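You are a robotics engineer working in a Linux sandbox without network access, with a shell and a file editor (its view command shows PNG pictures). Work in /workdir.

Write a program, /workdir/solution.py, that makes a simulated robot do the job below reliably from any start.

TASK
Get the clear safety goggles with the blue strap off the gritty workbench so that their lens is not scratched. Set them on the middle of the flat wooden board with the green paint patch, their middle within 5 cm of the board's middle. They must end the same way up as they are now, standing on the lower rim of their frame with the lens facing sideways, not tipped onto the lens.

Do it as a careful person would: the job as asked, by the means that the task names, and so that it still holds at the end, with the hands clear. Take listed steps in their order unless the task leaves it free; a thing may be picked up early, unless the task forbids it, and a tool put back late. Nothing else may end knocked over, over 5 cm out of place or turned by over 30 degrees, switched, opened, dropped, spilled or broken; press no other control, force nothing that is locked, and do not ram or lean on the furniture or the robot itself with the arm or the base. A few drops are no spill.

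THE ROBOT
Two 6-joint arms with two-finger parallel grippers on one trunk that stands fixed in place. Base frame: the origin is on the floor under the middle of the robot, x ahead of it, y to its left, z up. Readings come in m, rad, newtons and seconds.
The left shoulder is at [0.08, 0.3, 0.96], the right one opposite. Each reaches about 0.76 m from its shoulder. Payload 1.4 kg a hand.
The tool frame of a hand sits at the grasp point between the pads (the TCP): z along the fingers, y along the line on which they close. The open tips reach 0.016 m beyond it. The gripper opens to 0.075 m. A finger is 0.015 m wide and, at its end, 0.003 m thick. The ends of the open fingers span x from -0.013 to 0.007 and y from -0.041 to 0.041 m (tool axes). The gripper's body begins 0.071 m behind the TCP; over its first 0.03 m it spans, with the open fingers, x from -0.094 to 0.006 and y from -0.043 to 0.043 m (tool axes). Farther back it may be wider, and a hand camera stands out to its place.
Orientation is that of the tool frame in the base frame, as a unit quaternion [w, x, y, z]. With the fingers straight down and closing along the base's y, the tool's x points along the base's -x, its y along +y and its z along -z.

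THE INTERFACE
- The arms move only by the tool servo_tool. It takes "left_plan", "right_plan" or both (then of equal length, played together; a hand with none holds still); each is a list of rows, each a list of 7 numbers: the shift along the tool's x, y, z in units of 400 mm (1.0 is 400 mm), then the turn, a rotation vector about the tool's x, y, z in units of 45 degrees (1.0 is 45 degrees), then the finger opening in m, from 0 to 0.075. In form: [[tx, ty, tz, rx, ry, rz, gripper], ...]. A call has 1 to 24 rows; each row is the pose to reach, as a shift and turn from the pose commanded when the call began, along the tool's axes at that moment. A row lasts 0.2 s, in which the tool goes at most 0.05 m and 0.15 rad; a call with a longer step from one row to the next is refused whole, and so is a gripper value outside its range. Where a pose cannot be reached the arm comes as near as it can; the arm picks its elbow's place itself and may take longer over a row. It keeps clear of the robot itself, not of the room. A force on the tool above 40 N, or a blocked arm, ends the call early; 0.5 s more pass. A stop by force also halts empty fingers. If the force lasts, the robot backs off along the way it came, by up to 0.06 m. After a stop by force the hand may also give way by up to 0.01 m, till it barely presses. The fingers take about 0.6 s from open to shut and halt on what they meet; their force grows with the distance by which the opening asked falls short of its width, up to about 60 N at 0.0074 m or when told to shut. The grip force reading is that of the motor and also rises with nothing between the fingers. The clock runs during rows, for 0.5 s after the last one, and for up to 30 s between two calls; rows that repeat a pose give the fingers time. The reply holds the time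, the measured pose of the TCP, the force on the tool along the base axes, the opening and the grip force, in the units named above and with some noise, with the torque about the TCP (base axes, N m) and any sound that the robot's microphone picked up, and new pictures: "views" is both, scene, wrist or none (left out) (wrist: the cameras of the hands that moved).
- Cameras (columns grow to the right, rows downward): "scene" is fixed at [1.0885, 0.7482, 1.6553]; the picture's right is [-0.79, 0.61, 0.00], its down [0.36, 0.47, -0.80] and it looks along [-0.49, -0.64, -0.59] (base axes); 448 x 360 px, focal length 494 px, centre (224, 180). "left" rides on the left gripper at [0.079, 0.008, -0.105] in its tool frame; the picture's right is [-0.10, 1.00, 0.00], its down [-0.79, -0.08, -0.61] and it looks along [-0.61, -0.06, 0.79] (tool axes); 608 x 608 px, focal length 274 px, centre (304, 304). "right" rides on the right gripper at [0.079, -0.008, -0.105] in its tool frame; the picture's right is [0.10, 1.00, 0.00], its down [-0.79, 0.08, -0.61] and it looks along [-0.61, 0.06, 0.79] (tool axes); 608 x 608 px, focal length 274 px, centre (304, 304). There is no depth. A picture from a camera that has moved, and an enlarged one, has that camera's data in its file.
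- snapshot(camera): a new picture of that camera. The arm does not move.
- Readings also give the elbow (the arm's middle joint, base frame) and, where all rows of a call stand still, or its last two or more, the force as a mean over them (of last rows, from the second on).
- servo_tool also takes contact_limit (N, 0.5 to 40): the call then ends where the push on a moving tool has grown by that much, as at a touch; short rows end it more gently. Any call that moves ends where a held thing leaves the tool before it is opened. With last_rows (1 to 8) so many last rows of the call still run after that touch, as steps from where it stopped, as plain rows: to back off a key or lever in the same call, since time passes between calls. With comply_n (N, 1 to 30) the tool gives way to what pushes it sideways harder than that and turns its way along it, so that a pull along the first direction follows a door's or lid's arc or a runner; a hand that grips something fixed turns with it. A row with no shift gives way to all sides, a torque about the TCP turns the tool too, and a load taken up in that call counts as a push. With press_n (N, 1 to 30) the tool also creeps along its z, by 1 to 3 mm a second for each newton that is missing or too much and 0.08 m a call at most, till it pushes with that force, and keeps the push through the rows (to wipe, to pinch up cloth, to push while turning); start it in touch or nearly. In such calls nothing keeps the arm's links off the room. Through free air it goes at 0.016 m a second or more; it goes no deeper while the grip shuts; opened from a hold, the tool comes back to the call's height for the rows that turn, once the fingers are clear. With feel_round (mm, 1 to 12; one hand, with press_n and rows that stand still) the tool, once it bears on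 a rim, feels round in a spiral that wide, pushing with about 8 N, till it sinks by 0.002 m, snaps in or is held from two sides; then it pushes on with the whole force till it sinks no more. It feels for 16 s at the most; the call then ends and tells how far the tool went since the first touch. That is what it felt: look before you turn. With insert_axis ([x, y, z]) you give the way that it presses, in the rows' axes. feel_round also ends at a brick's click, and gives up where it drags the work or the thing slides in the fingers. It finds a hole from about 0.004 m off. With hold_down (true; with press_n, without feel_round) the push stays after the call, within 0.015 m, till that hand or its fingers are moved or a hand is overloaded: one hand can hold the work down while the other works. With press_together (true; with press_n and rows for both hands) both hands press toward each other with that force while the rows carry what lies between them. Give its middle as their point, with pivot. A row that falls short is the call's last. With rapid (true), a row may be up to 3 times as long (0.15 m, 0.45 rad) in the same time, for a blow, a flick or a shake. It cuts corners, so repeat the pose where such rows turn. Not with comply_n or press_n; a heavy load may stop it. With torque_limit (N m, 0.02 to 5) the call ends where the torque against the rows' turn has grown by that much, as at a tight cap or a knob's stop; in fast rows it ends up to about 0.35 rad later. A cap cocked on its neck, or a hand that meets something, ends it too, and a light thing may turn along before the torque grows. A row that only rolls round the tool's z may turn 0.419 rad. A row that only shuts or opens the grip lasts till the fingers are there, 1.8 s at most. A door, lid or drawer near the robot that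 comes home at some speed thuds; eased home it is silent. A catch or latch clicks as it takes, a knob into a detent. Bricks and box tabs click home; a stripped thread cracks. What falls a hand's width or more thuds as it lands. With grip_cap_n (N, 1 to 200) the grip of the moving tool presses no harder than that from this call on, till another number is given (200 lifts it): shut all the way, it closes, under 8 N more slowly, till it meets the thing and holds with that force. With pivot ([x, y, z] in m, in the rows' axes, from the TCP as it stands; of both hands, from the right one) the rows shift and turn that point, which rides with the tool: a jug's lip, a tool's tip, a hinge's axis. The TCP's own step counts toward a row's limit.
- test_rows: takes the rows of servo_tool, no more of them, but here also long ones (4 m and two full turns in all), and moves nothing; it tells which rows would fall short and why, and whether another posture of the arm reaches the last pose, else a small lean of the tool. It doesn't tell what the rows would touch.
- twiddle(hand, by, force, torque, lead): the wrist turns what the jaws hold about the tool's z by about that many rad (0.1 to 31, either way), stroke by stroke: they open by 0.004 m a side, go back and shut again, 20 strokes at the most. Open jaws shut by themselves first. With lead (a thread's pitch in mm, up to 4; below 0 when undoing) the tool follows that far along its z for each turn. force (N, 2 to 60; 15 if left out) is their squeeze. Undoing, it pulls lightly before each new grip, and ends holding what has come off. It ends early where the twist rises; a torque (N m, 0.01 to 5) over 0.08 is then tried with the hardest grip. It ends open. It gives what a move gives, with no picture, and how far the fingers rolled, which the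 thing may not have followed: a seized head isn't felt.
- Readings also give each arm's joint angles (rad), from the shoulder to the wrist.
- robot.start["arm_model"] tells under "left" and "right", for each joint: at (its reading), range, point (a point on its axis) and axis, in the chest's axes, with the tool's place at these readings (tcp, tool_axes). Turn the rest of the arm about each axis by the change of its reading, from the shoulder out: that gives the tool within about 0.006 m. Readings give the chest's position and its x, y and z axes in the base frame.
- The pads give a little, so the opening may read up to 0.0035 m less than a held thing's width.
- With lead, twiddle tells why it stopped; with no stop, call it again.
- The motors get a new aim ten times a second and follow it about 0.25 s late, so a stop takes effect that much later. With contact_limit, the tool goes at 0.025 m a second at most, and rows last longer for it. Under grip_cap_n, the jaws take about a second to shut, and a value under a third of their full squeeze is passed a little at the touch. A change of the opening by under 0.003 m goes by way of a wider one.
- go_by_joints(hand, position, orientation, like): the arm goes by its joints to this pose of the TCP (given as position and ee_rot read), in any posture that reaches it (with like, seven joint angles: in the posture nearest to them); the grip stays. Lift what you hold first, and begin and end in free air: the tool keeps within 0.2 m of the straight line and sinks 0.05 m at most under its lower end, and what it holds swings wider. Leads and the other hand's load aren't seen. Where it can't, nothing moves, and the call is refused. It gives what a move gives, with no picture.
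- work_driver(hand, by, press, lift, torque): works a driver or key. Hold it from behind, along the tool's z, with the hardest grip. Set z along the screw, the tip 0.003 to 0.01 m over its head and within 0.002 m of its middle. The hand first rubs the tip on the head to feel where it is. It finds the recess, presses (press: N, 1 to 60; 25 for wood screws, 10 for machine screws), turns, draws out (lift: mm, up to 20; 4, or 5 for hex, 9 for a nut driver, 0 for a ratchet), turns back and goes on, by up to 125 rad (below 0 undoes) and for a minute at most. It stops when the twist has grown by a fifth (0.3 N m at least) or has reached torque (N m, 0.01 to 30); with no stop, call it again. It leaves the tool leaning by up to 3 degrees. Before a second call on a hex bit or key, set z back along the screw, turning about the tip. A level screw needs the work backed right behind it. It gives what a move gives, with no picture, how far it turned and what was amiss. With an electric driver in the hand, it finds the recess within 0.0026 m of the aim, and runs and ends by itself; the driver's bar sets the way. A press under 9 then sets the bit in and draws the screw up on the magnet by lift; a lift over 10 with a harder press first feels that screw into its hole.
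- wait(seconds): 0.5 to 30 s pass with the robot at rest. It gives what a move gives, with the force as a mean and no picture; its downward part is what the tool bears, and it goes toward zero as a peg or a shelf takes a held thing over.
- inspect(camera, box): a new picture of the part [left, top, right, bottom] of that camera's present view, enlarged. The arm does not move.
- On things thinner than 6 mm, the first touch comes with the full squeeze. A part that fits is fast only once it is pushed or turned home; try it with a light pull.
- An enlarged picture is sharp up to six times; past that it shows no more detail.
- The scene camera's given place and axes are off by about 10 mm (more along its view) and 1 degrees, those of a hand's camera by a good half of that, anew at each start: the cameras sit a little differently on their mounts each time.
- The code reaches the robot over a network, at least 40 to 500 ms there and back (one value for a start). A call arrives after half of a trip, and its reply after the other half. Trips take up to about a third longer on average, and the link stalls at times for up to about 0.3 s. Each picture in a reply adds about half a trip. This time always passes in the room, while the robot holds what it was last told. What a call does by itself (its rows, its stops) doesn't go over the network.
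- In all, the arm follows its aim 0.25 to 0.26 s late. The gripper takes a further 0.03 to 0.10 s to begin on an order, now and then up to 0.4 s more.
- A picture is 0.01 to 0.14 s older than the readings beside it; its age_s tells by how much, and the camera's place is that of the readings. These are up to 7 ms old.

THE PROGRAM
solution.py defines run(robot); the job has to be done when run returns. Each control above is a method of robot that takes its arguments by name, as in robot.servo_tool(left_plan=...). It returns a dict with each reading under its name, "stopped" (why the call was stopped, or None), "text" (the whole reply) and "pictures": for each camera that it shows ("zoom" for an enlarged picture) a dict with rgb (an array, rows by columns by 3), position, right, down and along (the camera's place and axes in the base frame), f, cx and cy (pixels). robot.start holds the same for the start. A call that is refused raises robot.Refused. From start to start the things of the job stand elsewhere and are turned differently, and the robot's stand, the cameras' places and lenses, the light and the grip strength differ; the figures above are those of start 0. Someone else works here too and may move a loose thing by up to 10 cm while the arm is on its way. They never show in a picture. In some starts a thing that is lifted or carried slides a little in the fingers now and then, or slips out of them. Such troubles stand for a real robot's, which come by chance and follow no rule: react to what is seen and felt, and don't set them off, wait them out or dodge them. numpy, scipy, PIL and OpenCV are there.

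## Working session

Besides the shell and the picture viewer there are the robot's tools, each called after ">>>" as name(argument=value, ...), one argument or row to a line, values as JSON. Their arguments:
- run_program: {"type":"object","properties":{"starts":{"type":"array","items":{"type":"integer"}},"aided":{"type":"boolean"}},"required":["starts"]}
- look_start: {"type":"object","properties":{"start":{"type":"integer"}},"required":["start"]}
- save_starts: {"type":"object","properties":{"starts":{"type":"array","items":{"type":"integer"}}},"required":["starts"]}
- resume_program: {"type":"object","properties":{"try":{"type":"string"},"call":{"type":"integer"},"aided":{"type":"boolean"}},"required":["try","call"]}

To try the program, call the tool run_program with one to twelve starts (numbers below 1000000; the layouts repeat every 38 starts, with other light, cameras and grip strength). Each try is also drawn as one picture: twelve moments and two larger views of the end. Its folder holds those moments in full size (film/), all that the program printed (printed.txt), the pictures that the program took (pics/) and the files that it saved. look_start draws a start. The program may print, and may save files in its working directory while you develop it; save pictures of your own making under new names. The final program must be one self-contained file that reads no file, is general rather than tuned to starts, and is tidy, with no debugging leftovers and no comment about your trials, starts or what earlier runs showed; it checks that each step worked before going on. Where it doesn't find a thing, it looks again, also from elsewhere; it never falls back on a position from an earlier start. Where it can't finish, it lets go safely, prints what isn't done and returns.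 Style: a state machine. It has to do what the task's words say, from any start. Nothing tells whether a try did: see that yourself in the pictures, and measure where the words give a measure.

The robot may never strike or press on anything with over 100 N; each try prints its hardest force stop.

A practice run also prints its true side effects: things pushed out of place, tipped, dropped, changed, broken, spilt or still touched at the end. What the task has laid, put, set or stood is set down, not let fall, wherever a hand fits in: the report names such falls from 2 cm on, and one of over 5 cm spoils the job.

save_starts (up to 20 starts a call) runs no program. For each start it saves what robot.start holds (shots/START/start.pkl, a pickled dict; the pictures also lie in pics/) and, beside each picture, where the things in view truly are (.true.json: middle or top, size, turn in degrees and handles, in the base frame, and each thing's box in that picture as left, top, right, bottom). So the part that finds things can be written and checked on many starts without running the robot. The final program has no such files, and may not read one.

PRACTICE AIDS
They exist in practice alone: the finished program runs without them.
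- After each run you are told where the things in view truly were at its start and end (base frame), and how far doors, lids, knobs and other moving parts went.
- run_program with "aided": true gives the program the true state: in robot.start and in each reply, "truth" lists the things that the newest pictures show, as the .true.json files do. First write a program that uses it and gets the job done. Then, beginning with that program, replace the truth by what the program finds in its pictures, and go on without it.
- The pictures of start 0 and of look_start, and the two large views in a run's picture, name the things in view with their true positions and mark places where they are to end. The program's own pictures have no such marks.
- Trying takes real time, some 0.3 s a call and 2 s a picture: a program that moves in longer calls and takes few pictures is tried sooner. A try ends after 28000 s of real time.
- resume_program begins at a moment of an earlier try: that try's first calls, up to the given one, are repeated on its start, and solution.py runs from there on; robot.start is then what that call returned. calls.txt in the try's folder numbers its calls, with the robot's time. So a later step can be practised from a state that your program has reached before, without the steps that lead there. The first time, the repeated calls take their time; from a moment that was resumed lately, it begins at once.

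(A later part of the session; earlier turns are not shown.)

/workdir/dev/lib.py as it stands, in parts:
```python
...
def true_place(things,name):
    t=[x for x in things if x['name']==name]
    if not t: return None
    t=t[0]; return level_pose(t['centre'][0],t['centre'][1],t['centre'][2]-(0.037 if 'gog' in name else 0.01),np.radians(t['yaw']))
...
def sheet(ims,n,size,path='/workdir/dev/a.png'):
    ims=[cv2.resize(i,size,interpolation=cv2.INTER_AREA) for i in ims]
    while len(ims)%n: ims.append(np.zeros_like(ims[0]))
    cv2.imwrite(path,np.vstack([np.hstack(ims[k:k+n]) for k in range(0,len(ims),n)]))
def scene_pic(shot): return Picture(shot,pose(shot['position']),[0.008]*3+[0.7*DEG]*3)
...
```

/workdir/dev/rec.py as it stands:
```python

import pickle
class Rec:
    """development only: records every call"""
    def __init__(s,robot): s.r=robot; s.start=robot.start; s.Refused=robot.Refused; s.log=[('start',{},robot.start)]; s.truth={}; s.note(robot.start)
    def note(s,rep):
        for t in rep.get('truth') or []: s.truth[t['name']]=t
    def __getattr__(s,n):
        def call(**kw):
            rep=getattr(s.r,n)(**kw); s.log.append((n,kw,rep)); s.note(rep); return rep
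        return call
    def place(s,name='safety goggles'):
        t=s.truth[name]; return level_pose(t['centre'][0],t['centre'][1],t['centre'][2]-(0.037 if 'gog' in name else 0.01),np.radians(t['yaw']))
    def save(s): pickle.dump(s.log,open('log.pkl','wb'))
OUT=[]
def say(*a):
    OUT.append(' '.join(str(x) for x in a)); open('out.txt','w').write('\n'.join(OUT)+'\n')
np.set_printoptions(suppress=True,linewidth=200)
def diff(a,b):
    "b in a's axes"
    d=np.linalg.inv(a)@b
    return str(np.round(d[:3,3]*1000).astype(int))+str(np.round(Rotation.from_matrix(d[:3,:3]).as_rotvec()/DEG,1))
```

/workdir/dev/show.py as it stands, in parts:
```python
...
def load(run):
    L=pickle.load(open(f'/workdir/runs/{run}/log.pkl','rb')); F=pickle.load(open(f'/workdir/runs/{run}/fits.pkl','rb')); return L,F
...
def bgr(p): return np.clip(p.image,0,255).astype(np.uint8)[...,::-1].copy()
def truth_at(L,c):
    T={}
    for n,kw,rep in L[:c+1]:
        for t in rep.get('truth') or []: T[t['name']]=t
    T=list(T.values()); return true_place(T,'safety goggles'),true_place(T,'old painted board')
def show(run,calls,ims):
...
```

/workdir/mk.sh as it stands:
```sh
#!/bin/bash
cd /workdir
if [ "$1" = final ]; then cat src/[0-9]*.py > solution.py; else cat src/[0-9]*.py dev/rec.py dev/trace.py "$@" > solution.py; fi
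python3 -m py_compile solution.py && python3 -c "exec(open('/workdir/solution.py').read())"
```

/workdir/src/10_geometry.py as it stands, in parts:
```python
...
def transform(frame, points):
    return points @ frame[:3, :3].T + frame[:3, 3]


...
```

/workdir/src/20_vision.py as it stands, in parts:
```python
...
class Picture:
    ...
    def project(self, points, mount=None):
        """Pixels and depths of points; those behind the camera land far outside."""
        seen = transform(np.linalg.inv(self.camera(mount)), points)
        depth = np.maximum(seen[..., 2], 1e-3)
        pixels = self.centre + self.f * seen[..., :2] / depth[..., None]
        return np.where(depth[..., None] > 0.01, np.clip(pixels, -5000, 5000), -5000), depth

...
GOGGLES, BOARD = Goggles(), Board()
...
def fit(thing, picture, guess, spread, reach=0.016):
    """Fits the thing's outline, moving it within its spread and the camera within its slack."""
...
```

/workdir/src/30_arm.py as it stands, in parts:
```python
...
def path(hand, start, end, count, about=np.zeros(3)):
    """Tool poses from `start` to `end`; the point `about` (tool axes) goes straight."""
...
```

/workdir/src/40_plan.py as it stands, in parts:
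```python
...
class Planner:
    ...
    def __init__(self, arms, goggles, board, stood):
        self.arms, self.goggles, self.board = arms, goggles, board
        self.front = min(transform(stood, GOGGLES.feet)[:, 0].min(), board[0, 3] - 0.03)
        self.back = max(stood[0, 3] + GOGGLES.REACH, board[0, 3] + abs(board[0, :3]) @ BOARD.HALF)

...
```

```bash
cd /workdir && cat > /tmp/e.py <<'E'
exec(open('/workdir/dev/show.py').read().split("if __name__")[0])
ims=[]
for run in ('022_start217','022_start214','022_start211'):
    L,F=load(run)
    c=[i for i,(n,kw,r) in enumerate(L) if n=='inspect'][0]
    shot=L[c][2]['pictures']['zoom']; p=scene_pic(shot); im=bgr(p)
    T={t['name']:t for n,kw,r in L for t in r.get('truth') or []}
    ox=T['pine block']['centre'][0]-0.003
    g,b=truth_at(L,c)
    s=fit(GOGGLES,p,g,np.diag([1e-4]*6),reach=0.03)
    for k,dx in enumerate((0.26,0.28,0.30,0.32)):
        pts=np.array([(ox-dx,y,0.86) for y in np.linspace(-0.6,0.6,200)])
        for u in p.project(pts,s.mount)[0]: cv2.circle(im,(int(u[0]),int(u[1])),1,[(0,255,0),(255,0,0),(0,0,255),(0,255,255)][k],-1)
    im=cv2.copyMakeBorder(im,0,max(im.shape[:2])-im.shape[0],0,max(im.shape[:2])-im.shape[1],0); ims.append(im); print(ox,g[:2,3])
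sheet(ims,3,(450,450))
E
python3 /tmp/e.py
```

```text
0.602 [ 0.375 -0.276]
0.602 [ 0.399 -0.122]
0.702 [ 0.494 -0.187]
```

View /workdir/dev/a.png

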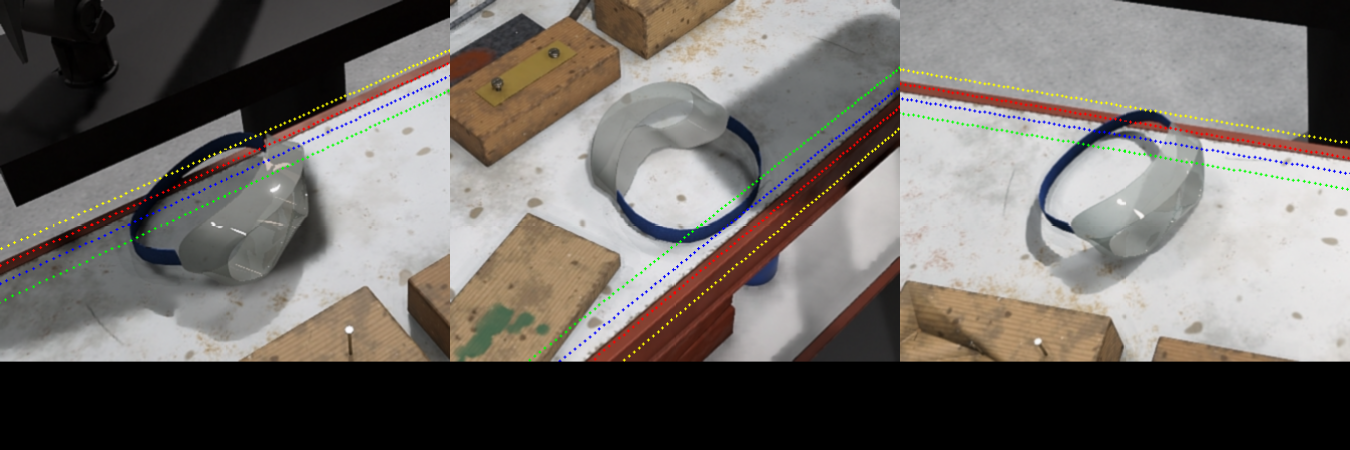

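```bash
cd /workdir && cat > /tmp/e.py <<'E'
exec(open('/workdir/dev/show.py').read().split("if __name__")[0])
res=[]
for run in sorted(os.path.basename(r) for r in glob.glob('/workdir/runs/01[3-7]_*')+glob.glob('/workdir/runs/022_*')):
    L,F=load(run)
    T={t['name']:t for n,kw,r in L for t in r.get('truth') or []}
    if 'pine block' in T: ox=T['pine block']['centre'][0]-0.003
    elif 'oilstone' in T: ox=T['oilstone']['centre'][0]
    else: continue
    m=[]
    for n,kw,r in L:
        g=true_place(r.get('truth') or [],'safety goggles')
        if g is not None: m.append((transform(g,GOGGLES.feet[:2])[:,0].min()-(ox-0.3),g[0,3]-(ox-0.3),g[2,3]-0.86))
    m=np.array(m)*1000
    res.append((m[:,0].min().round(),run,m[0,:2].round(),m[np.argmin(m[:,0])].round()))
for r in sorted(res,key=lambda r:r[0])[:10]: print(r)
print(sorted(int(r[2][1]) for r in res))
E
python3 /tmp/e.py
```

```text
(np.float64(9.0), '017_start112', array([10., 52.]), array([ 9., 50., 24.]))
(np.float64(15.0), '015_start29', array([17., 61.]), array([15., 59., 21.]))
(np.float64(15.0), '017_start105', array([17., 61.]), array([15., 61., 17.]))
(np.float64(16.0), '022_start219', array([17., 61.]), array([16., 62.,  1.]))
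(np.float64(18.0), '014_start26', array([24., 80.]), array([18., 75., 30.]))
(np.float64(18.0), '022_start209', array([ 84., 129.]), array([18., 76., 28.]))
(np.float64(23.0), '015_start26', array([24., 80.]), array([23., 79., 37.]))
(np.float64(24.0), '017_start102', array([24., 80.]), array([24., 80.,  0.]))
(np.float64(24.0), '017_start113', array([27., 74.]), array([24., 72., 33.]))
(np.float64(24.0), '022_start216', array([24., 80.]), array([24., 80.,  0.]))
[52, 61, 61, 61, 73, 73, 73, 74, 80, 80, 80, 80, 80, 80, 80, 80, 80, 88, 88, 92, 97, 97, 104, 104, 104, 104, 105, 106, 106, 110, 110, 110, 115, 115, 116, 116, 116, 116, 122, 129, 129, 129, 130, 133, 133, 135, 135]
```

```bash
cd /workdir && cat dev/t_plan.py | head -40; OMP_NUM_THREADS=1 python3 dev/t_plan.py > /tmp/a.txt; python3 - <<'E'
p='/workdir/src/40_plan.py'
s=open(p).read()
old="""        self.front = min(transform(stood, GOGGLES.feet)[:, 0].min(), board[0, 3] - 0.03)
"""
new="""        borne = GOGGLES.feet * [[1], [1], [0.75]]       # the strap's back may overhang
        self.front = min(transform(stood, borne)[:, 0].min(), board[0, 3] - 0.03)
"""
assert old in s
open(p,'w').write(s.replace(old,new))
E
OMP_NUM_THREADS=1 python3 dev/t_plan.py > /tmp/b.txt; cut -c1-150 /tmp/b.txt; diff /tmp/a.txt /tmp/b.txt | grep -c '^>'
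```

```text
exec(open('/workdir/dev/lib.py').read())
import sys
class R: pass
def layout(n):
    fs=glob.glob(f'/workdir/shots/{n}/pics/*.true.json')
    if not fs: return None
    T={}
    for f in fs:
        j=json.load(open(f))
        for t in (j['things'] if isinstance(j,dict) else j): T[t['name']]=t
    return list(T.values())
def ginfo(G):
    a=np.arctan2(G[0,3],G[1,3]-0.003); lean=np.arccos(-G[2,2]); h=-G[:3,0]; t=np.array([np.cos(a),-np.sin(a),0])
    return f"a{a/DEG:4.0f} {'to' if (h@t)*a>0 else 'aw'} l{lean/DEG:3.0f}"
def desc(m,g,b):
    rel=np.linalg.inv(b)@m.place; m.final=m.on_board and abs(rel[1,3])<0.02
    sp=spin_between(m.arm.hand,g@m.grip,m.place@m.grip)
    return f"{m.arm.hand[0]} {ginfo(m.grip)} {'FIN' if m.final else 'via'} w{m.worth:5.2f} e{m.ease:.2f} lee {m.arm.leeway(carried(g)@m.grip):.2f} {m.arm.leeway(carried(m.place)@m.grip):.2f} spin{sp/DEG:5.0f} "+(f"skew{(yaw_of(rel)/DEG+90)%180-90:4.0f} off {rel[0,3]*1000:.0f},{rel[1,3]*1000:.0f}" if m.final else f"{m.place[0,3]:.2f},{m.place[1,3]:.2f},{m.place[2,3]:.2f}")
if __name__=='__main__':
  r=R(); r.start=pickle.load(open('/workdir/shots/0/start.pkl','rb'))
  arms=[Arm(r,h) for h in ('left','right')]
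  for n in range(38):
    th=layout(n)
    if not th: continue
    g=true_place(th,'safety goggles'); b=true_place(th,'old painted board'); out=[]; g0=g
    t0=time.time()
    for k in range(3):
        m=Planner(arms,g,b,g0).best_move([(a,GRIPS,GRIP_COSTS) for a in arms])
        if m is None: out.append('NONE'); break
        out.append(desc(m,g,b)); g=m.place
        if m.final: break
    print(n,' || '.join(out),round(time.time()-t0,1))
0 r a  57 to l 46 via w-0.04 e0.20 lee 0.29 0.20 spin   12 0.53,0.11,0.88 || l a  38 aw l 18 FIN w 0.20 e0.20 lee 0.25 0.27 spin   30 skew -10 off -7,
1 r a -38 aw l 18 FIN w 0.20 e0.20 lee 0.37 0.21 spin   87 skew -10 off -7,0 1.8
2 l a -38 aw l 26 FIN w 0.19 e0.20 lee 0.28 0.46 spin   22 skew -10 off 7,0 0.9
4 l a -48 aw l 26 FIN w 0.18 e0.19 lee 0.19 0.44 spin   -9 skew -10 off -7,0 1.1
6 r a -38 aw l 26 via w 0.11 e0.20 lee 0.25 0.34 spin   89 0.51,-0.02,0.86 || l a  38 to l 26 FIN w 0.19 e0.20 lee 0.22 0.37 spin  -40 skew -10 off 7,
7 r a -38 to l 26 FIN w 0.19 e0.20 lee 0.28 0.29 spin   60 skew -10 off -7,0 0.8
8 r a -38 to l 18 via w 0.11 e0.19 lee 0.31 0.19 spin    5 0.48,-0.03,0.86 || l a  48 aw l 26 FIN w 0.19 e0.20 lee 0.30 0.20 spin  111 skew -10 off -7
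9 r a -38 aw l 18 FIN w 0.20 e0.20 lee 0.34 0.29 spin   10 skew  10 off -7,0 1.3
10 r a -57 aw l 33 via w-0.07 e0.10 lee 0.10 0.27 spin  109 0.58,-0.05,0.86 || l a  13 to l 46 FIN w 0.07 e0.18 lee 0.18 0.36 spin  -45 skew -10 off -
11 r a  26 aw l 26 via w 0.07 e0.20 lee 0.39 0.21 spin  -41 0.52,-0.03,0.86 || l a  38 aw l 33 FIN w 0.17 e0.20 lee 0.26 0.49 spin   41 skew  10 off 7
12 r a  38 aw l 18 FIN w 0.19 e0.20 lee 0.35 0.20 spin  -19 skew  20 off -14,0 1.1
13 r a  48 to l 40 FIN w 0.14 e0.20 lee 0.29 0.20 spin  150 skew -20 off 14,-0 1.3
14 r a  57 to l 46 FIN w-0.03 e0.13 lee 0.38 0.13 spin  111 skew -50 off -14,-12 1.3
15 r a  38 to l 26 FIN w 0.19 e0.20 lee 0.29 0.26 spin  112 skew -10 off 7,0 1.5
16 l a -38 to l 33 FIN w 0.17 e0.20 lee 0.23 0.31 spin   96 skew -20 off 14,0 1.2
17 r a -48 aw l 26 FIN w 0.18 e0.20 lee 0.42 0.25 spin   13 skew  20 off -14,0 1.2
19 r a  38 aw l 26 FIN w 0.19 e0.20 lee 0.33 0.26 spin  -50 skew  10 off 7,0 0.9
20 l a -57 aw l 33 FIN w 0.01 e0.07 lee 0.07 0.35 spin   69 skew -10 off 7,0 0.7
21 r a -38 to l 33 via w 0.10 e0.20 lee 0.51 0.22 spin    5 0.53,0.01,0.86 || l a  48 aw l 26 FIN w 0.19 e0.20 lee 0.23 0.31 spin   89 skew -10 off -7
22 r a  13 to l 40 FIN w 0.11 e0.20 lee 0.21 0.20 spin  131 skew -10 off 7,12 1.1
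23 r a -38 to l 18 via w 0.10 e0.20 lee 0.33 0.26 spin    9 0.47,-0.04,0.86 || l a  38 aw l 26 FIN w 0.19 e0.20 lee 0.25 0.30 spin  -31 skew -10 off -
24 r a -48 to l 26 FIN w 0.18 e0.20 lee 0.25 0.24 spin   89 skew -20 off -14,0 1.1
25 l a -57 aw l 33 FIN w 0.03 e0.09 lee 0.09 0.45 spin  -18 skew  10 off 7,0 1.3
26 l a -38 aw l 26 FIN w 0.19 e0.20 lee 0.35 0.20 spin  -50 skew  10 off 7,0 1.1
27 r a -38 to l 40 FIN w 0.14 e0.20 lee 0.40 0.26 spin   35 skew -20 off 14,0 1.4
28 r a -26 aw l 40 FIN w 0.13 e0.20 lee 0.22 0.27 spin  138 skew  10 off 7,0 1.5
29 l a -38 aw l 26 FIN w 0.19 e0.20 lee 0.21 0.44 spin   60 skew -10 off 7,0 1.1
30 r a  38 aw l  0 via w 0.12 e0.20 lee 0.22 0.20 spin  -48 0.42,-0.06,0.86 || l a  38 aw l 18 FIN w 0.20 e0.20 lee 0.25 0.25 spin  -17 skew -10 off -
31 r a  13 aw l 40 FIN w 0.13 e0.20 lee 0.47 0.22 spin    6 skew -10 off 7,-0 1.3
32 r a -48 aw l 18 via w 0.11 e0.20 lee 0.21 0.22 spin  117 0.48,0.02,0.86 || l a  38 to l 18 FIN w 0.20 e0.20 lee 0.24 0.32 spin   43 skew -10 off 7,
33 r a -38 aw l 18 FIN w 0.20 e0.20 lee 0.31 0.24 spin   -2 skew  10 off 7,0 1.2
35 r a -38 to l 26 via w 0.07 e0.20 lee 0.37 0.34 spin  -15 0.49,-0.02,0.86 || l a  38 aw l 26 FIN w 0.19 e0.20 lee 0.23 0.44 spin   25 skew -10 off 7
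36 l a -48 aw l 18 FIN w 0.19 e0.20 lee 0.21 0.36 spin   64 skew  10 off -7,0 1.1
37 r a -38 to l 26 via w 0.11 e0.20 lee 0.33 0.28 spin  -26 0.50,-0.02,0.86 || l a  38 aw l 26 FIN w 0.19 e0.20 lee 0.22 0.37 spin   -3 skew -10 off -
26
```

```bash
cd /workdir && diff <(sed 's/ [0-9.]*$//' /tmp/a.txt) <(sed 's/ [0-9.]*$//' /tmp/b.txt) | cut -c1-170; ./mk.sh final; awk 'length>120{print FILENAME": "FNR": "length}' solution.py; cp solution.py dev/final_v2.py
```

```text
13c13
< 14 r a -48 aw l 18 via w 0.03 e0.20 lee 0.25 0.24 spin  -13 0.53,-0.07,0.86 || l a  38 to l 40 FIN w 0.14 e0.19 lee 0.21 0.46 spin  -16 skew -10 off 7,-0
---
> 14 r a  57 to l 46 FIN w-0.03 e0.13 lee 0.38 0.13 spin  111 skew -50 off -14,-12
19c19
< 21 r a -38 to l 33 via w 0.10 e0.20 lee 0.51 0.23 spin    5 0.53,0.01,0.86 || l a  48 aw l 26 FIN w 0.19 e0.20 lee 0.25 0.31 spin   89 skew -10 off -7,0
---
> 21 r a -38 to l 33 via w 0.10 e0.20 lee 0.51 0.22 spin    5 0.53,0.01,0.86 || l a  48 aw l 26 FIN w 0.19 e0.20 lee 0.23 0.31 spin   89 skew -10 off -7,0
```

>>> run_program(
  starts=[228,238,242,248,253,221,222,223,225,226,227,229],
)

```text
start 228: the program ran to its end; ended at 151 s after 105 calls; force stops 0; side effects: none; picture: runs/023_start228/film.png
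truly, at the start (base frame, m): safety goggles middle [0.621, -0.104, 0.897], turned 134.0 degrees; old painted board middle [0.541, 0.167, 0.87], turned 6.0 degrees; big screwdriver middle [0.505, 0.642, 0.896], turned -172.0 degrees; mortar lump middle [0.763, -0.415, 0.865], turned -40.0 degrees; mortar lump middle [0.782, -0.353, 0.864], turned -90.0 degrees; oilstone middle [0.802, 0.28, 0.876], turned -90.0 degrees; pine block middle [0.805, -0.235, 0.895], turned -90.0 degrees; nail middle [0.805, -0.18, 0.946], slid to 0.0 (shut 0.0, open 0.029)
truly, at the end (base frame, m): safety goggles middle [0.537, 0.17, 0.917], turned 175.0 degrees; old painted board middle [0.541, 0.167, 0.87], turned 6.0 degrees; ash tool handle middle [0.413, 0.732, 0.896], turned -78.0 degrees; dark chisel middle [0.383, 0.763, 0.871], turned -85.0 degrees; big screwdriver middle [0.505, 0.642, 0.896], turned -172.0 degrees; stubby screwdriver middle [0.441, 0.768, 0.886], turned 97.0 degrees; oak chisel middle [0.538, 0.716, 0.901], turned 21.0 degrees; long-nose pliers middle [0.516, 0.77, 0.881], turned -146.0 degrees; orange pliers middle [0.561, 0.744, 0.899], turned -155.0 degrees; tool tub middle [0.534, 0.75, 0.902], turned -90.0 degrees; beech tool handle middle [0.446, 0.829, 0.9], turned -8.0 degrees; striped screwdriver middle [0.407, 0.857, 0.93], turned 175.0 degrees; weathered packer middle [0.45, 0.827, 0.874], turned 179.0 degrees
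truly, parts that move: nail slides from 0 (shut) to 29 (open) mm: 0 at the start, 0 to 0 on the way, 0 at the end; right screw turns from -1080 (shut) to 0 (open) degrees: 0 at the start, 0 to 0 on the way, 0 at the end; left screw turns from -1080 (shut) to 0 (open) degrees: -1080 at the start, -1080 to -1080 on the way, -1080 at the end; left screw thread slides from -8 (shut) to 0 (open) mm: -7.5 at the start, -7.5 to -7.5 on the way, -7.5 at the end
Done: the goggles stand on the middle of the board.

start 238: the program ran to its end; ended at 157 s after 101 calls; force stops 0; side effects: none; picture: runs/023_start238/film.png
truly, at the start (base frame, m): safety goggles middle [0.551, -0.302, 0.897], turned -89.0 degrees; old painted board middle [0.569, 0.207, 0.87], turned 165.0 degrees; vice screw bar middle [0.428, -0.88, 0.906], turned to 0.0 degrees (shut 0.0, open 200.0); tool tub middle [0.534, 0.65, 0.902], turned -90.0 degrees; vice jaw middle [0.503, -0.88, 0.93], slid to 0.0 (shut 0.0, open 0.08); oilstone middle [0.802, 0.18, 0.876], turned -90.0 degrees
truly, at the end (base frame, m): safety goggles middle [0.568, 0.226, 0.917], turned -7.0 degrees; old painted board middle [0.569, 0.207, 0.87], turned 165.0 degrees
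truly, parts that move: vice screw bar turns from 0 (shut) to 200 (open) degrees: 0 at the start, 0 to 0 on the way, 0 at the end; vice jaw slides from 0 (shut) to 80 (open) mm: 0 at the start, 0 to 0 on the way, 0 at the end; right screw turns from -1080 (shut) to 0 (open) degrees: 0 at the start, 0 to 0 on the way, 0 at the end; left screw turns from -1080 (shut) to 0 (open) degrees: -1080 at the start, -1080 to -1080 on the way, -1080 at the end; nail slides from 0 (shut) to 29 (open) mm: 0 at the start, 0 to 0 on the way, 0 at the end; left screw thread slides from -8 (shut) to 0 (open) mm: -7.5 at the start, -7.5 to -7.5 on the way, -7.5 at the end
Done: the goggles stand on the middle of the board.

start 242: the program ran to its end; ended at 92 s after 60 calls; force stops 0; side effects: none; picture: runs/023_start242/film.png
truly, at the start (base frame, m): safety goggles middle [0.531, -0.192, 0.897], turned 35.0 degrees; old painted board middle [0.533, 0.166, 0.87], turned 14.0 degrees; mortar lump middle [0.663, -0.415, 0.865], turned -40.0 degrees; oilstone middle [0.702, 0.28, 0.876], turned -90.0 degrees; pine block middle [0.705, -0.235, 0.895], turned -90.0 degrees; nail middle [0.705, -0.18, 0.946], slid to 0.0 (shut 0.0, open 0.029); mortar lump middle [0.664, -0.586, 0.865], turned 10.0 degrees; sanding block middle [0.795, -0.305, 0.875], turned -88.0 degrees; left screw thread middle [0.705, 0.045, 0.91], slid to -0.0075 (shut -0.008, open 0.0); left screw middle [0.705, 0.045, 0.917], turned to -1080.0 degrees (shut -1080.0, open 0.0); right screw middle [0.705, -0.035, 0.909], turned to 0.0 degrees (shut -1080.0, open 0.0); centre punch middle [0.798, -0.165, 0.865], turned -66.0 degrees; wedge carton middle [0.771, 0.493, 0.918], turned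 -111.0 degrees; beech block with a brass plate middle [0.705, 0.005, 0.883], turned -90.0 degrees; oil can middle [0.55, -0.27, 0.533], turned 70.0 degrees; chalked brick middle [0.78, -0.52, 0.9], turned -90.0 degrees
truly, at the end (base frame, m): safety goggles middle [0.52, 0.147, 0.917], turned 145.0 degrees; old painted board middle [0.533, 0.166, 0.87], turned 14.0 degrees; vice screw bar middle [0.328, -0.78, 0.906], turned to 0.0 degrees (shut 0.0, open 200.0); vice jaw middle [0.403, -0.78, 0.93], slid to 0.0 (shut 0.0, open 0.08); mortar lump middle [0.663, -0.415, 0.865], turned -40.0 degrees
truly, parts that move: nail slides from 0 (shut) to 29 (open) mm: 0 at the start, 0 to 0 on the way, 0 at the end; left screw thread slides from -8 (shut) to 0 (open) mm: -7.5 at the start, -7.5 to -7.5 on the way, -7.5 at the end; left screw turns from -1080 (shut) to 0 (open) degrees: -1080 at the start, -1080 to -1080 on the way, -1080 at the end; right screw turns from -1080 (shut) to 0 (open) degrees: 0 at the start, 0 to 0 on the way, 0 at the end; vice screw bar turns from 0 (shut) to 200 (open) degrees: 0 at the start, 0 to 0 on the way, 0 at the end; vice jaw slides from 0 (shut) to 80 (open) mm: 0 at the start, 0 to 0 on the way, 0 at the end; ultrasonic bath timer knob turns from 0 (shut) to 270 (open) degrees: 0 at the start, 0 to 0 on the way, 0 at the end
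Done: the goggles stand on the middle of the board.

start 248: the program ran to its end; ended at 183 s after 109 calls; force stops 0; side effects: none; picture: runs/023_start248/film.png
truly, at the start (base frame, m): safety goggles middle [0.487, -0.115, 0.897], turned -83.0 degrees; old painted board middle [0.522, 0.127, 0.87], turned -4.0 degrees; pine block middle [0.655, -0.285, 0.895], turned -90.0 degrees; oilstone middle [0.652, 0.23, 0.876], turned -90.0 degrees; right screw middle [0.655, -0.085, 0.909], turned to 0.0 degrees (shut -1080.0, open 0.0); paring chisel middle [0.735, 0.21, 0.87], turned 84.0 degrees; wedge carton middle [0.721, 0.443, 0.918], turned -111.0 degrees; beech block with a brass plate middle [0.655, -0.045, 0.883], turned -90.0 degrees; left screw thread middle [0.655, -0.005, 0.91], slid to -0.0075 (shut -0.008, open 0.0); left screw middle [0.655, -0.005, 0.917], turned to -1080.0 degrees (shut -1080.0, open 0.0); tool tub middle [0.384, 0.7, 0.902], turned -90.0 degrees; mortise chisel middle [0.46, 0.7, 0.888], turned -162.0 degrees; chalked brick middle [0.73, -0.57, 0.9], turned -90.0 degrees; brick cutting tray middle [0.73, -0.57, 0.882], turned -90.0 degrees; grey bolster middle [0.5, 0.714, 0.914], turned -99.0 degrees; rusty bolster middle [0.412, 0.726, 0.906], turned 178.0 degrees
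truly, at the end (base frame, m): safety goggles middle [0.54, 0.128, 0.917], turned -171.0 degrees; old painted board middle [0.53, 0.127, 0.87], turned 0.0 degrees; ash tool handle middle [0.263, 0.682, 0.896], turned -78.0 degrees; oak chisel middle [0.388, 0.666, 0.901], turned 21.0 degrees; stubby screwdriver middle [0.291, 0.718, 0.886], turned 97.0 degrees; orange pliers middle [0.411, 0.694, 0.899], turned -155.0 degrees; tool tub middle [0.384, 0.7, 0.902], turned -90.0 degrees; rusty bolster middle [0.412, 0.726, 0.906], turned 178.0 degrees; mortise chisel middle [0.46, 0.7, 0.888], turned -162.0 degrees; beech tool handle middle [0.296, 0.779, 0.9], turned -8.0 degrees; weathered packer middle [0.3, 0.777, 0.874], turned 179.0 degrees; striped screwdriver middle [0.257, 0.807, 0.93], turned 175.0 degrees; grey bolster middle [0.5, 0.714, 0.914], turned -99.0 degrees; red screwdriver middle [0.314, 0.799, 0.881], turned 173.0 degrees; mortar lump middle [0.613, -0.465, 0.865], turned -40.0 degrees; black screwdriver middle [0.421, 0.788, 0.913], turned -180.0 degrees
truly, parts that move: right screw turns from -1080 (shut) to 0 (open) degrees: 0 at the start, 0 to 0 on the way, 0 at the end; left screw thread slides from -8 (shut) to 0 (open) mm: -7.5 at the start, -7.5 to -7.5 on the way, -7.5 at the end; left screw turns from -1080 (shut) to 0 (open) degrees: -1080 at the start, -1080 to -1080 on the way, -1080 at the end; nail slides from 0 (shut) to 29 (open) mm: 0 at the start, 0 to 0 on the way, 0 at the end; vice jaw slides from 0 (shut) to 80 (open) mm: 0 at the start, 0 to 0 on the way, 0 at the end
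CARRY was cut short: stopped in row 9 (right hand): the held thing left the tool; the commanded pose is now the measured one
CARRY was cut short: stopped in row 11 (right hand): the held thing left the tool; the commanded pose is now the measured one
Done: the goggles stand on the middle of the board.

start 253: the program ran to its end; ended at 247 s after 163 calls; force stops 0; side effects: none; picture: runs/023_start253/film.png
truly, at the start (base frame, m): safety goggles middle [0.518, -0.089, 0.897], turned -70.0 degrees; old painted board middle [0.484, 0.148, 0.87], turned 82.0 degrees; wide chisel middle [0.435, 0.596, 0.882], turned 178.0 degrees; pine block middle [0.705, -0.335, 0.895], turned -90.0 degrees; oak chisel middle [0.438, 0.616, 0.901], turned 21.0 degrees; mortar lump middle [0.682, -0.453, 0.864], turned -90.0 degrees; oilstone middle [0.702, 0.18, 0.876], turned -90.0 degrees; broken chisel handle middle [0.388, 0.637, 0.877], turned -173.0 degrees; mortar lump middle [0.663, -0.515, 0.865], turned -40.0 degrees; ash tool handle middle [0.313, 0.632, 0.896], turned -78.0 degrees; tool tub middle [0.434, 0.65, 0.902], turned -90.0 degrees; stubby screwdriver middle [0.341, 0.668, 0.886], turned 97.0 degrees; dark chisel middle [0.283, 0.663, 0.871], turned -85.0 degrees; beech block with a brass plate middle [0.705, -0.095, 0.883], turned -90.0 degrees; wedge carton middle [0.771, 0.393, 0.918], turned -111.0 degrees; left screw thread middle [0.705, -0.055, 0.91], slid to -0.0075 (shut -0.008, open 0.0)
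truly, at the end (base frame, m): safety goggles middle [0.483, 0.152, 0.917], turned -87.0 degrees; old painted board middle [0.484, 0.148, 0.87], turned 82.0 degrees; big screwdriver middle [0.405, 0.542, 0.896], turned -172.0 degrees; ash tool handle middle [0.313, 0.632, 0.896], turned -78.0 degrees; wide chisel middle [0.435, 0.596, 0.882], turned 178.0 degrees; stubby screwdriver middle [0.341, 0.668, 0.886], turned 97.0 degrees; oak chisel middle [0.438, 0.616, 0.901], turned 21.0 degrees; broken chisel handle middle [0.388, 0.637, 0.877], turned -173.0 degrees; orange pliers middle [0.461, 0.644, 0.899], turned -155.0 degrees; tool tub middle [0.434, 0.65, 0.902], turned -90.0 degrees; long-nose pliers middle [0.416, 0.67, 0.881], turned -146.0 degrees; beech tool handle middle [0.346, 0.729, 0.9], turned -8.0 degrees; rusty bolster middle [0.462, 0.676, 0.906], turned 178.0 degrees; striped screwdriver middle [0.307, 0.757, 0.93], turned 175.0 degrees; weathered packer middle [0.35, 0.727, 0.874], turned 179.0 degrees; narrow chisel middle [0.438, 0.7, 0.88], turned -178.0 degrees
truly, parts that move: left screw thread slides from -8 (shut) to 0 (open) mm: -7.5 at the start, -7.5 to -7.5 on the way, -7.5 at the end; left screw turns from -1080 (shut) to 0 (open) degrees: -1080 at the start, -1080 to -1080 on the way, -1080 at the end; right screw turns from -1080 (shut) to 0 (open) degrees: 0 at the start, 0 to 0 on the way, 0 at the end; nail slides from 0 (shut) to 29 (open) mm: 0 at the start, 0 to 0 on the way, 0 at the end; orange pliers handle turns from 0 (shut) to 28 (open) degrees: 0 at the start, 0 to 0 on the way, 0 at the end
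LIFT was cut short: stopped in row 1 (left hand): the held thing left the tool; the commanded pose is now the measured one
The way back was cut short: the right arm is at the end of its reach
Done: the goggles stand on the middle of the board.

start 221: the program ran to its end; ended at 92 s after 68 calls; force stops 0; side effects: none; picture: runs/023_start221/film.png
truly, at the start (base frame, m): safety goggles middle [0.382, -0.192, 0.897], turned -169.0 degrees; old painted board middle [0.399, 0.212, 0.87], turned -153.0 degrees; oilstone middle [0.602, 0.23, 0.876], turned -90.0 degrees; mortar lump middle [0.563, -0.465, 0.865], turned -40.0 degrees; paring chisel middle [0.685, 0.21, 0.87], turned 84.0 degrees; wedge carton middle [0.671, 0.443, 0.918], turned -111.0 degrees; pine block middle [0.605, -0.285, 0.895], turned -90.0 degrees; marked pine rail middle [0.765, 0.2, 0.88], turned -90.0 degrees; mortar lump middle [0.564, -0.636, 0.865], turned 10.0 degrees; nail middle [0.605, -0.23, 0.946], slid to 0.0 (shut 0.0, open 0.029); left screw middle [0.605, -0.005, 0.917], turned to -1080.0 degrees (shut -1080.0, open 0.0); chalked brick middle [0.68, -0.57, 0.9], turned -90.0 degrees; brick cutting tray middle [0.68, -0.57, 0.882], turned -90.0 degrees; beech block with a brass plate middle [0.605, -0.045, 0.883], turned -90.0 degrees; right screw middle [0.605, -0.085, 0.909], turned to 0.0 degrees (shut -1080.0, open 0.0); steel flat bar middle [0.705, -0.045, 0.865], turned -90.0 degrees
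truly, at the end (base frame, m): safety goggles middle [0.405, 0.219, 0.917], turned -143.0 degrees; old painted board middle [0.399, 0.212, 0.87], turned -152.0 degrees; big screwdriver middle [0.305, 0.592, 0.896], turned -172.0 degrees; wide chisel middle [0.335, 0.646, 0.882], turned 178.0 degrees; oak chisel middle [0.338, 0.666, 0.901], turned 21.0 degrees; ash tool handle middle [0.213, 0.682, 0.896], turned -78.0 degrees; stubby screwdriver middle [0.241, 0.718, 0.886], turned 97.0 degrees; orange pliers middle [0.361, 0.694, 0.899], turned -155.0 degrees; tool tub middle [0.334, 0.7, 0.902], turned -90.0 degrees; long-nose pliers middle [0.316, 0.72, 0.881], turned -146.0 degrees; rusty bolster middle [0.362, 0.726, 0.906], turned 178.0 degrees; mortise chisel middle [0.41, 0.7, 0.888], turned -162.0 degrees; mortar lump middle [0.563, -0.465, 0.865], turned -40.0 degrees; narrow chisel middle [0.338, 0.75, 0.88], turned -178.0 degrees; grey bolster middle [0.45, 0.714, 0.914], turned -99.0 degrees; beech tool handle middle [0.246, 0.779, 0.9], turned -8.0 degrees
truly, parts that move: nail slides from 0 (shut) to 29 (open) mm: 0 at the start, 0 to 0 on the way, 0 at the end; left screw turns from -1080 (shut) to 0 (open) degrees: -1080 at the start, -1080 to -1080 on the way, -1080 at the end; right screw turns from -1080 (shut) to 0 (open) degrees: 0 at the start, 0 to 0 on the way, 0 at the end; left screw thread slides from -8 (shut) to 0 (open) mm: -7.5 at the start, -7.5 to -7.5 on the way, -7.5 at the end
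CARRY was cut short: stopped in row 7 (right hand): the held thing left the tool; the commanded pose is now the measured one
Done: the goggles stand on the middle of the board.

start 222: the program ran to its end; ended at 113 s after 87 calls; force stops 0; side effects: none; picture: runs/023_start222/film.png
truly, at the start (base frame, m): safety goggles middle [0.44, -0.232, 0.897], turned -77.0 degrees; old painted board middle [0.449, 0.27, 0.87], turned 93.0 degrees; pine block middle [0.655, -0.285, 0.895], turned -90.0 degrees; bent pin middle [0.665, -0.288, 0.937], turned -90.0 degrees; mortar lump middle [0.614, -0.636, 0.865], turned 10.0 degrees; nail middle [0.655, -0.23, 0.946], slid to 0.0 (shut 0.0, open 0.029); oilstone middle [0.652, 0.23, 0.876], turned -90.0 degrees; oak chisel middle [0.388, 0.666, 0.901], turned 21.0 degrees; ash tool handle middle [0.263, 0.682, 0.896], turned -78.0 degrees; chalked brick middle [0.73, -0.57, 0.9], turned -90.0 degrees; brick cutting tray middle [0.73, -0.57, 0.882], turned -90.0 degrees; tool tub middle [0.384, 0.7, 0.902], turned -90.0 degrees; right screw middle [0.655, -0.085, 0.909], turned to 0.0 degrees (shut -1080.0, open 0.0); oil can middle [0.5, -0.32, 0.533], turned 70.0 degrees; paring chisel middle [0.735, 0.21, 0.87], turned 84.0 degrees; wedge carton middle [0.721, 0.443, 0.918], turned -111.0 degrees
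truly, at the end (base frame, m): safety goggles middle [0.453, 0.262, 0.917], turned 107.0 degrees; old painted board middle [0.449, 0.27, 0.87], turned 93.0 degrees; ash tool handle middle [0.263, 0.682, 0.896], turned -78.0 degrees; oak chisel middle [0.388, 0.666, 0.901], turned 21.0 degrees; tool tub middle [0.384, 0.7, 0.902], turned -90.0 degrees; striped screwdriver middle [0.257, 0.807, 0.93], turned 175.0 degrees; mortar lump middle [0.613, -0.465, 0.865], turned -40.0 degrees; mortar lump middle [0.632, -0.403, 0.864], turned -90.0 degrees
truly, parts that move: nail slides from 0 (shut) to 29 (open) mm: 0 at the start, 0 to 0 on the way, 0 at the end; right screw turns from -1080 (shut) to 0 (open) degrees: 0 at the start, 0 to 0 on the way, 0 at the end; left screw turns from -1080 (shut) to 0 (open) degrees: -1080 at the start, -1080 to -1080 on the way, -1080 at the end; left screw thread slides from -8 (shut) to 0 (open) mm: -7.5 at the start, -7.5 to -7.5 on the way, -7.5 at the end
Done: the goggles stand on the middle of the board.

start 223: the program ran to its end; ended at 125 s after 92 calls; force stops 0; side effects: none; picture: runs/023_start223/film.png
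truly, at the start (base frame, m): safety goggles middle [0.417, -0.228, 0.897], turned 42.0 degrees; old painted board middle [0.38, 0.099, 0.87], turned -150.0 degrees; oilstone middle [0.602, 0.23, 0.876], turned -90.0 degrees; mortar lump middle [0.564, -0.636, 0.865], turned 10.0 degrees; mortar lump middle [0.563, -0.465, 0.865], turned -40.0 degrees; paring chisel middle [0.685, 0.21, 0.87], turned 84.0 degrees; big screwdriver middle [0.305, 0.592, 0.896], turned -172.0 degrees; wedge carton middle [0.671, 0.443, 0.918], turned -111.0 degrees; wide chisel middle [0.335, 0.646, 0.882], turned 178.0 degrees; oak chisel middle [0.338, 0.666, 0.901], turned 21.0 degrees; marked pine rail middle [0.765, 0.2, 0.88], turned -90.0 degrees; brick cutting tray middle [0.68, -0.57, 0.882], turned -90.0 degrees; chalked brick middle [0.68, -0.57, 0.9], turned -90.0 degrees; beech block with a brass plate middle [0.605, -0.045, 0.883], turned -90.0 degrees; tool tub middle [0.334, 0.7, 0.902], turned -90.0 degrees; grey bolster middle [0.45, 0.714, 0.914], turned -99.0 degrees
truly, at the end (base frame, m): safety goggles middle [0.374, 0.105, 0.917], turned 41.0 degrees; old painted board middle [0.38, 0.099, 0.87], turned -150.0 degrees; big screwdriver middle [0.305, 0.592, 0.896], turned -172.0 degrees; wide chisel middle [0.335, 0.646, 0.882], turned 178.0 degrees; oak chisel middle [0.338, 0.666, 0.901], turned 21.0 degrees; ash tool handle middle [0.213, 0.682, 0.896], turned -78.0 degrees; stubby screwdriver middle [0.241, 0.718, 0.886], turned 97.0 degrees; orange pliers middle [0.361, 0.694, 0.899], turned -155.0 degrees; dark chisel middle [0.183, 0.713, 0.871], turned -85.0 degrees; tool tub middle [0.334, 0.7, 0.902], turned -90.0 degrees; rusty bolster middle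 [0.362, 0.726, 0.906], turned 178.0 degrees; mortise chisel middle [0.41, 0.7, 0.888], turned -162.0 degrees; grey bolster middle [0.45, 0.714, 0.914], turned -99.0 degrees; mortar lump middle [0.563, -0.465, 0.865], turned -40.0 degrees; beech tool handle middle [0.246, 0.779, 0.9], turned -8.0 degrees; mortar lump middle [0.582, -0.403, 0.864], turned -90.0 degrees
truly, parts that move: nail slides from 0 (shut) to 29 (open) mm: 0 at the start, 0 to 0 on the way, 0 at the end; right screw turns from -1080 (shut) to 0 (open) degrees: 0 at the start, 0 to 0 on the way, 0 at the end; left screw turns from -1080 (shut) to 0 (open) degrees: -1080 at the start, -1080 to -1080 on the way, -1080 at the end; left screw thread slides from -8 (shut) to 0 (open) mm: -7.5 at the start, -7.5 to -7.5 on the way, -7.5 at the end
LIFT was cut short: stopped in row 2 (right hand): the held thing left the tool; the commanded pose is now the measured one
LIFT was cut short: stopped in row 2 (right hand): the held thing left the tool; the commanded pose is now the measured one
Done: the goggles stand on the middle of the board.

start 225: the program ran to its end; ended at 105 s after 76 calls; force stops 0; side effects: none; picture: runs/023_start225/film.png
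truly, at the start (base frame, m): safety goggles middle [0.485, -0.114, 0.897], turned 175.0 degrees; old painted board middle [0.495, 0.249, 0.87], turned -165.0 degrees; pine block middle [0.655, -0.285, 0.895], turned -90.0 degrees; big screwdriver middle [0.355, 0.592, 0.896], turned -172.0 degrees; right screw middle [0.655, -0.085, 0.909], turned to 0.0 degrees (shut -1080.0, open 0.0); oilstone middle [0.652, 0.23, 0.876], turned -90.0 degrees; wide chisel middle [0.385, 0.646, 0.882], turned 178.0 degrees; centre punch middle [0.748, -0.215, 0.865], turned -66.0 degrees; beech block with a brass plate middle [0.655, -0.045, 0.883], turned -90.0 degrees; oak chisel middle [0.388, 0.666, 0.901], turned 21.0 degrees; left screw thread middle [0.655, -0.005, 0.91], slid to -0.0075 (shut -0.008, open 0.0); left screw middle [0.655, -0.005, 0.917], turned to -1080.0 degrees (shut -1080.0, open 0.0); orange pliers middle [0.411, 0.694, 0.899], turned -155.0 degrees; tool tub middle [0.384, 0.7, 0.902], turned -90.0 degrees; oil can middle [0.5, -0.32, 0.533], turned 70.0 degrees; brick middle [0.5, -0.08, 0.537], turned -86.0 degrees
truly, at the end (base frame, m): safety goggles middle [0.501, 0.255, 0.917], turned -151.0 degrees; old painted board middle [0.495, 0.249, 0.87], turned -165.0 degrees; big screwdriver middle [0.355, 0.592, 0.896], turned -172.0 degrees; ash tool handle middle [0.263, 0.682, 0.896], turned -78.0 degrees; wide chisel middle [0.385, 0.646, 0.882], turned 178.0 degrees; oak chisel middle [0.388, 0.666, 0.901], turned 21.0 degrees; dark chisel middle [0.233, 0.713, 0.871], turned -85.0 degrees; stubby screwdriver middle [0.291, 0.718, 0.886], turned 97.0 degrees; orange pliers middle [0.411, 0.694, 0.899], turned -155.0 degrees; tool tub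 middle [0.384, 0.7, 0.902], turned -90.0 degrees; long-nose pliers middle [0.366, 0.72, 0.881], turned -146.0 degrees; rusty bolster middle [0.412, 0.726, 0.906], turned 178.0 degrees; mortise chisel middle [0.46, 0.7, 0.888], turned -162.0 degrees; beech tool handle middle [0.296, 0.779, 0.9], turned -8.0 degrees; narrow chisel middle [0.388, 0.75, 0.88], turned -178.0 degrees; weathered packer middle [0.3, 0.777, 0.874], turned 179.0 degrees
truly, parts that move: right screw turns from -1080 (shut) to 0 (open) degrees: 0 at the start, 0 to 0 on the way, 0 at the end; left screw thread slides from -8 (shut) to 0 (open) mm: -7.5 at the start, -7.5 to -7.5 on the way, -7.5 at the end; left screw turns from -1080 (shut) to 0 (open) degrees: -1080 at the start, -1080 to -1080 on the way, -1080 at the end; nail slides from 0 (shut) to 29 (open) mm: 0 at the start, 0 to 0 on the way, 0 at the end; vice screw bar turns from 0 (shut) to 200 (open) degrees: 0 at the start, 0 to 0 on the way, 0 at the end; vice jaw slides from 0 (shut) to 80 (open) mm: 0 at the start, 0 to 0 on the way, 0 at the end
Done: the goggles stand on the middle of the board.

start 226: the program ran to its end; ended at 55 s after 42 calls; force stops 0; side effects: none; picture: runs/023_start226/film.png
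truly, at the start (base frame, m): safety goggles middle [0.354, -0.082, 0.897], turned -93.0 degrees; old painted board middle [0.426, 0.162, 0.87], turned -39.0 degrees; pine block middle [0.605, -0.285, 0.895], turned -90.0 degrees; oilstone middle [0.602, 0.23, 0.876], turned -90.0 degrees; nail middle [0.605, -0.23, 0.946], slid to 0.0 (shut 0.0, open 0.029); paring chisel middle [0.685, 0.21, 0.87], turned 84.0 degrees; right screw middle [0.605, -0.085, 0.909], turned to 0.0 degrees (shut -1080.0, open 0.0); wedge carton middle [0.671, 0.443, 0.918], turned -111.0 degrees; beech block with a brass plate middle [0.605, -0.045, 0.883], turned -90.0 degrees; left screw thread middle [0.605, -0.005, 0.91], slid to -0.0075 (shut -0.008, open 0.0); left screw middle [0.605, -0.005, 0.917], turned to -1080.0 degrees (shut -1080.0, open 0.0); marked pine rail middle [0.765, 0.2, 0.88], turned -90.0 degrees; chalked brick middle [0.68, -0.57, 0.9], turned -90.0 degrees; brick cutting tray middle [0.68, -0.57, 0.882], turned -90.0 degrees; steel flat bar middle [0.705, -0.045, 0.865], turned -90.0 degrees; tool tub middle [0.334, 0.7, 0.902], turned -90.0 degrees
truly, at the end (base frame, m): safety goggles middle [0.438, 0.157, 0.917], turned -50.0 degrees; old painted board middle [0.426, 0.162, 0.87], turned -39.0 degrees; tool tub middle [0.334, 0.7, 0.902], turned -90.0 degrees; mortar lump middle [0.563, -0.465, 0.865], turned -40.0 degrees; mortar lump middle [0.582, -0.403, 0.864], turned -90.0 degrees; pine block middle [0.605, -0.285, 0.895], turned -90.0 degrees; mortar lump middle [0.564, -0.636, 0.865], turned 10.0 degrees; oilstone middle [0.602, 0.23, 0.876], turned -90.0 degrees
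truly, parts that move: nail slides from 0 (shut) to 29 (open) mm: 0 at the start, 0 to 0 on the way, 0 at the end; right screw turns from -1080 (shut) to 0 (open) degrees: 0 at the start, 0 to 0 on the way, 0 at the end; left screw thread slides from -8 (shut) to 0 (open) mm: -7.5 at the start, -7.5 to -7.5 on the way, -7.5 at the end; left screw turns from -1080 (shut) to 0 (open) degrees: -1080 at the start, -1080 to -1080 on the way, -1080 at the end; vice jaw slides from 0 (shut) to 80 (open) mm: 0 at the start, 0 to 0 on the way, 0 at the end; vice screw bar turns from 0 (shut) to 200 (open) degrees: 0 at the start, 0 to 0 on the way, 0 at the end
Done: the goggles stand on the middle of the board.

start 227: the program ran to its end; ended at 94 s after 81 calls; force stops 0; side effects: none; picture: runs/023_start227/film.png
truly, at the start (base frame, m): safety goggles middle [0.476, -0.102, 0.897], turned -174.0 degrees; old painted board middle [0.545, 0.233, 0.87], turned -13.0 degrees; pine block middle [0.705, -0.285, 0.895], turned -90.0 degrees; mortar lump middle [0.663, -0.465, 0.865], turned -40.0 degrees; oilstone middle [0.702, 0.23, 0.876], turned -90.0 degrees; right screw middle [0.705, -0.085, 0.909], turned to 0.0 degrees (shut -1080.0, open 0.0); paring chisel middle [0.785, 0.21, 0.87], turned 84.0 degrees; beech block with a brass plate middle [0.705, -0.045, 0.883], turned -90.0 degrees; tool tub middle [0.434, 0.7, 0.902], turned -90.0 degrees; wedge carton middle [0.771, 0.443, 0.918], turned -111.0 degrees; left screw thread middle [0.705, -0.005, 0.91], slid to -0.0075 (shut -0.008, open 0.0); left screw middle [0.705, -0.005, 0.917], turned to -1080.0 degrees (shut -1080.0, open 0.0); oil can middle [0.55, -0.32, 0.533],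 turned 70.0 degrees; brick middle [0.55, -0.08, 0.537], turned -86.0 degrees
truly, at the end (base frame, m): safety goggles middle [0.549, 0.234, 0.917], turned 176.0 degrees; old painted board middle [0.545, 0.233, 0.87], turned -13.0 degrees; tool tub middle [0.434, 0.7, 0.902], turned -90.0 degrees
truly, parts that move: right screw turns from -1080 (shut) to 0 (open) degrees: 0 at the start, 0 to 0 on the way, 0 at the end; left screw thread slides from -8 (shut) to 0 (open) mm: -7.5 at the start, -7.5 to -7.5 on the way, -7.5 at the end; left screw turns from -1080 (shut) to 0 (open) degrees: -1080 at the start, -1080 to -1080 on the way, -1080 at the end; ultrasonic bath timer knob turns from 0 (shut) to 270 (open) degrees: 0 at the start, 0 to 0 on the way, 0 at the end; nail slides from 0 (shut) to 29 (open) mm: 0 at the start, 0 to 0 on the way, 0 at the end; vice screw bar turns from 0 (shut) to 200 (open) degrees: 0 at the start, 0 to 0 on the way, 0 at the end
Done: the goggles stand on the middle of the board.

start 229: the program ran to its end; ended at 62 s after 48 calls; force stops 0; side effects: none; picture: runs/023_start229/film.png
truly, at the start (base frame, m): safety goggles middle [0.441, -0.259, 0.897], turned -3.0 degrees; old painted board middle [0.393, 0.08, 0.87], turned -86.0 degrees; oilstone middle [0.602, 0.23, 0.876], turned -90.0 degrees; pine block middle [0.605, -0.285, 0.895], turned -90.0 degrees; paring chisel middle [0.685, 0.21, 0.87], turned 84.0 degrees; wedge carton middle [0.671, 0.443, 0.918], turned -111.0 degrees; right screw middle [0.605, -0.085, 0.909], turned to 0.0 degrees (shut -1080.0, open 0.0); left screw thread middle [0.605, -0.005, 0.91], slid to -0.0075 (shut -0.008, open 0.0); left screw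 middle [0.605, -0.005, 0.917], turned to -1080.0 degrees (shut -1080.0, open 0.0); marked pine rail middle [0.765, 0.2, 0.88], turned -90.0 degrees; beech block with a brass plate middle [0.605, -0.045, 0.883], turned -90.0 degrees; sanding block middle [0.695, -0.355, 0.875], turned -88.0 degrees; centre punch middle [0.698, -0.215, 0.865], turned -66.0 degrees; burred cold chisel middle [0.752, -0.3, 0.87], turned -95.0 degrees
truly, at the end (base frame, m): safety goggles middle [0.388, 0.068, 0.917], turned 104.0 degrees; old painted board middle [0.393, 0.08, 0.87], turned -86.0 degrees; mortar lump middle [0.563, -0.465, 0.865], turned -40.0 degrees; mortar lump middle [0.582, -0.403, 0.864], turned -90.0 degrees; pine block middle [0.605, -0.285, 0.895], turned -90.0 degrees; mortar lump middle [0.564, -0.636, 0.865], turned 10.0 degrees; vice jaw middle [0.303, -0.83, 0.93], slid to 0.0 (shut 0.0, open 0.08); vice screw bar middle [0.228, -0.83, 0.906], turned to 0.0 degrees (shut 0.0, open 200.0); oilstone middle [0.602, 0.23, 0.876], turned -90.0 degrees
truly, parts that move: right screw turns from -1080 (shut) to 0 (open) degrees: 0 at the start, 0 to 0 on the way, 0 at the end; left screw thread slides from -8 (shut) to 0 (open) mm: -7.5 at the start, -7.5 to -7.5 on the way, -7.5 at the end; left screw turns from -1080 (shut) to 0 (open) degrees: -1080 at the start, -1080 to -1080 on the way, -1080 at the end; vice jaw slides from 0 (shut) to 80 (open) mm: 0 at the start, 0 to 0 on the way, 0 at the end; vice screw bar turns from 0 (shut) to 200 (open) degrees: 0 at the start, 0 to 0 on the way, 0 at the end; nail slides from 0 (shut) to 29 (open) mm: 0 at the start, 0 to 0 on the way, 0 at the end
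Done: the goggles stand on the middle of the board.
```

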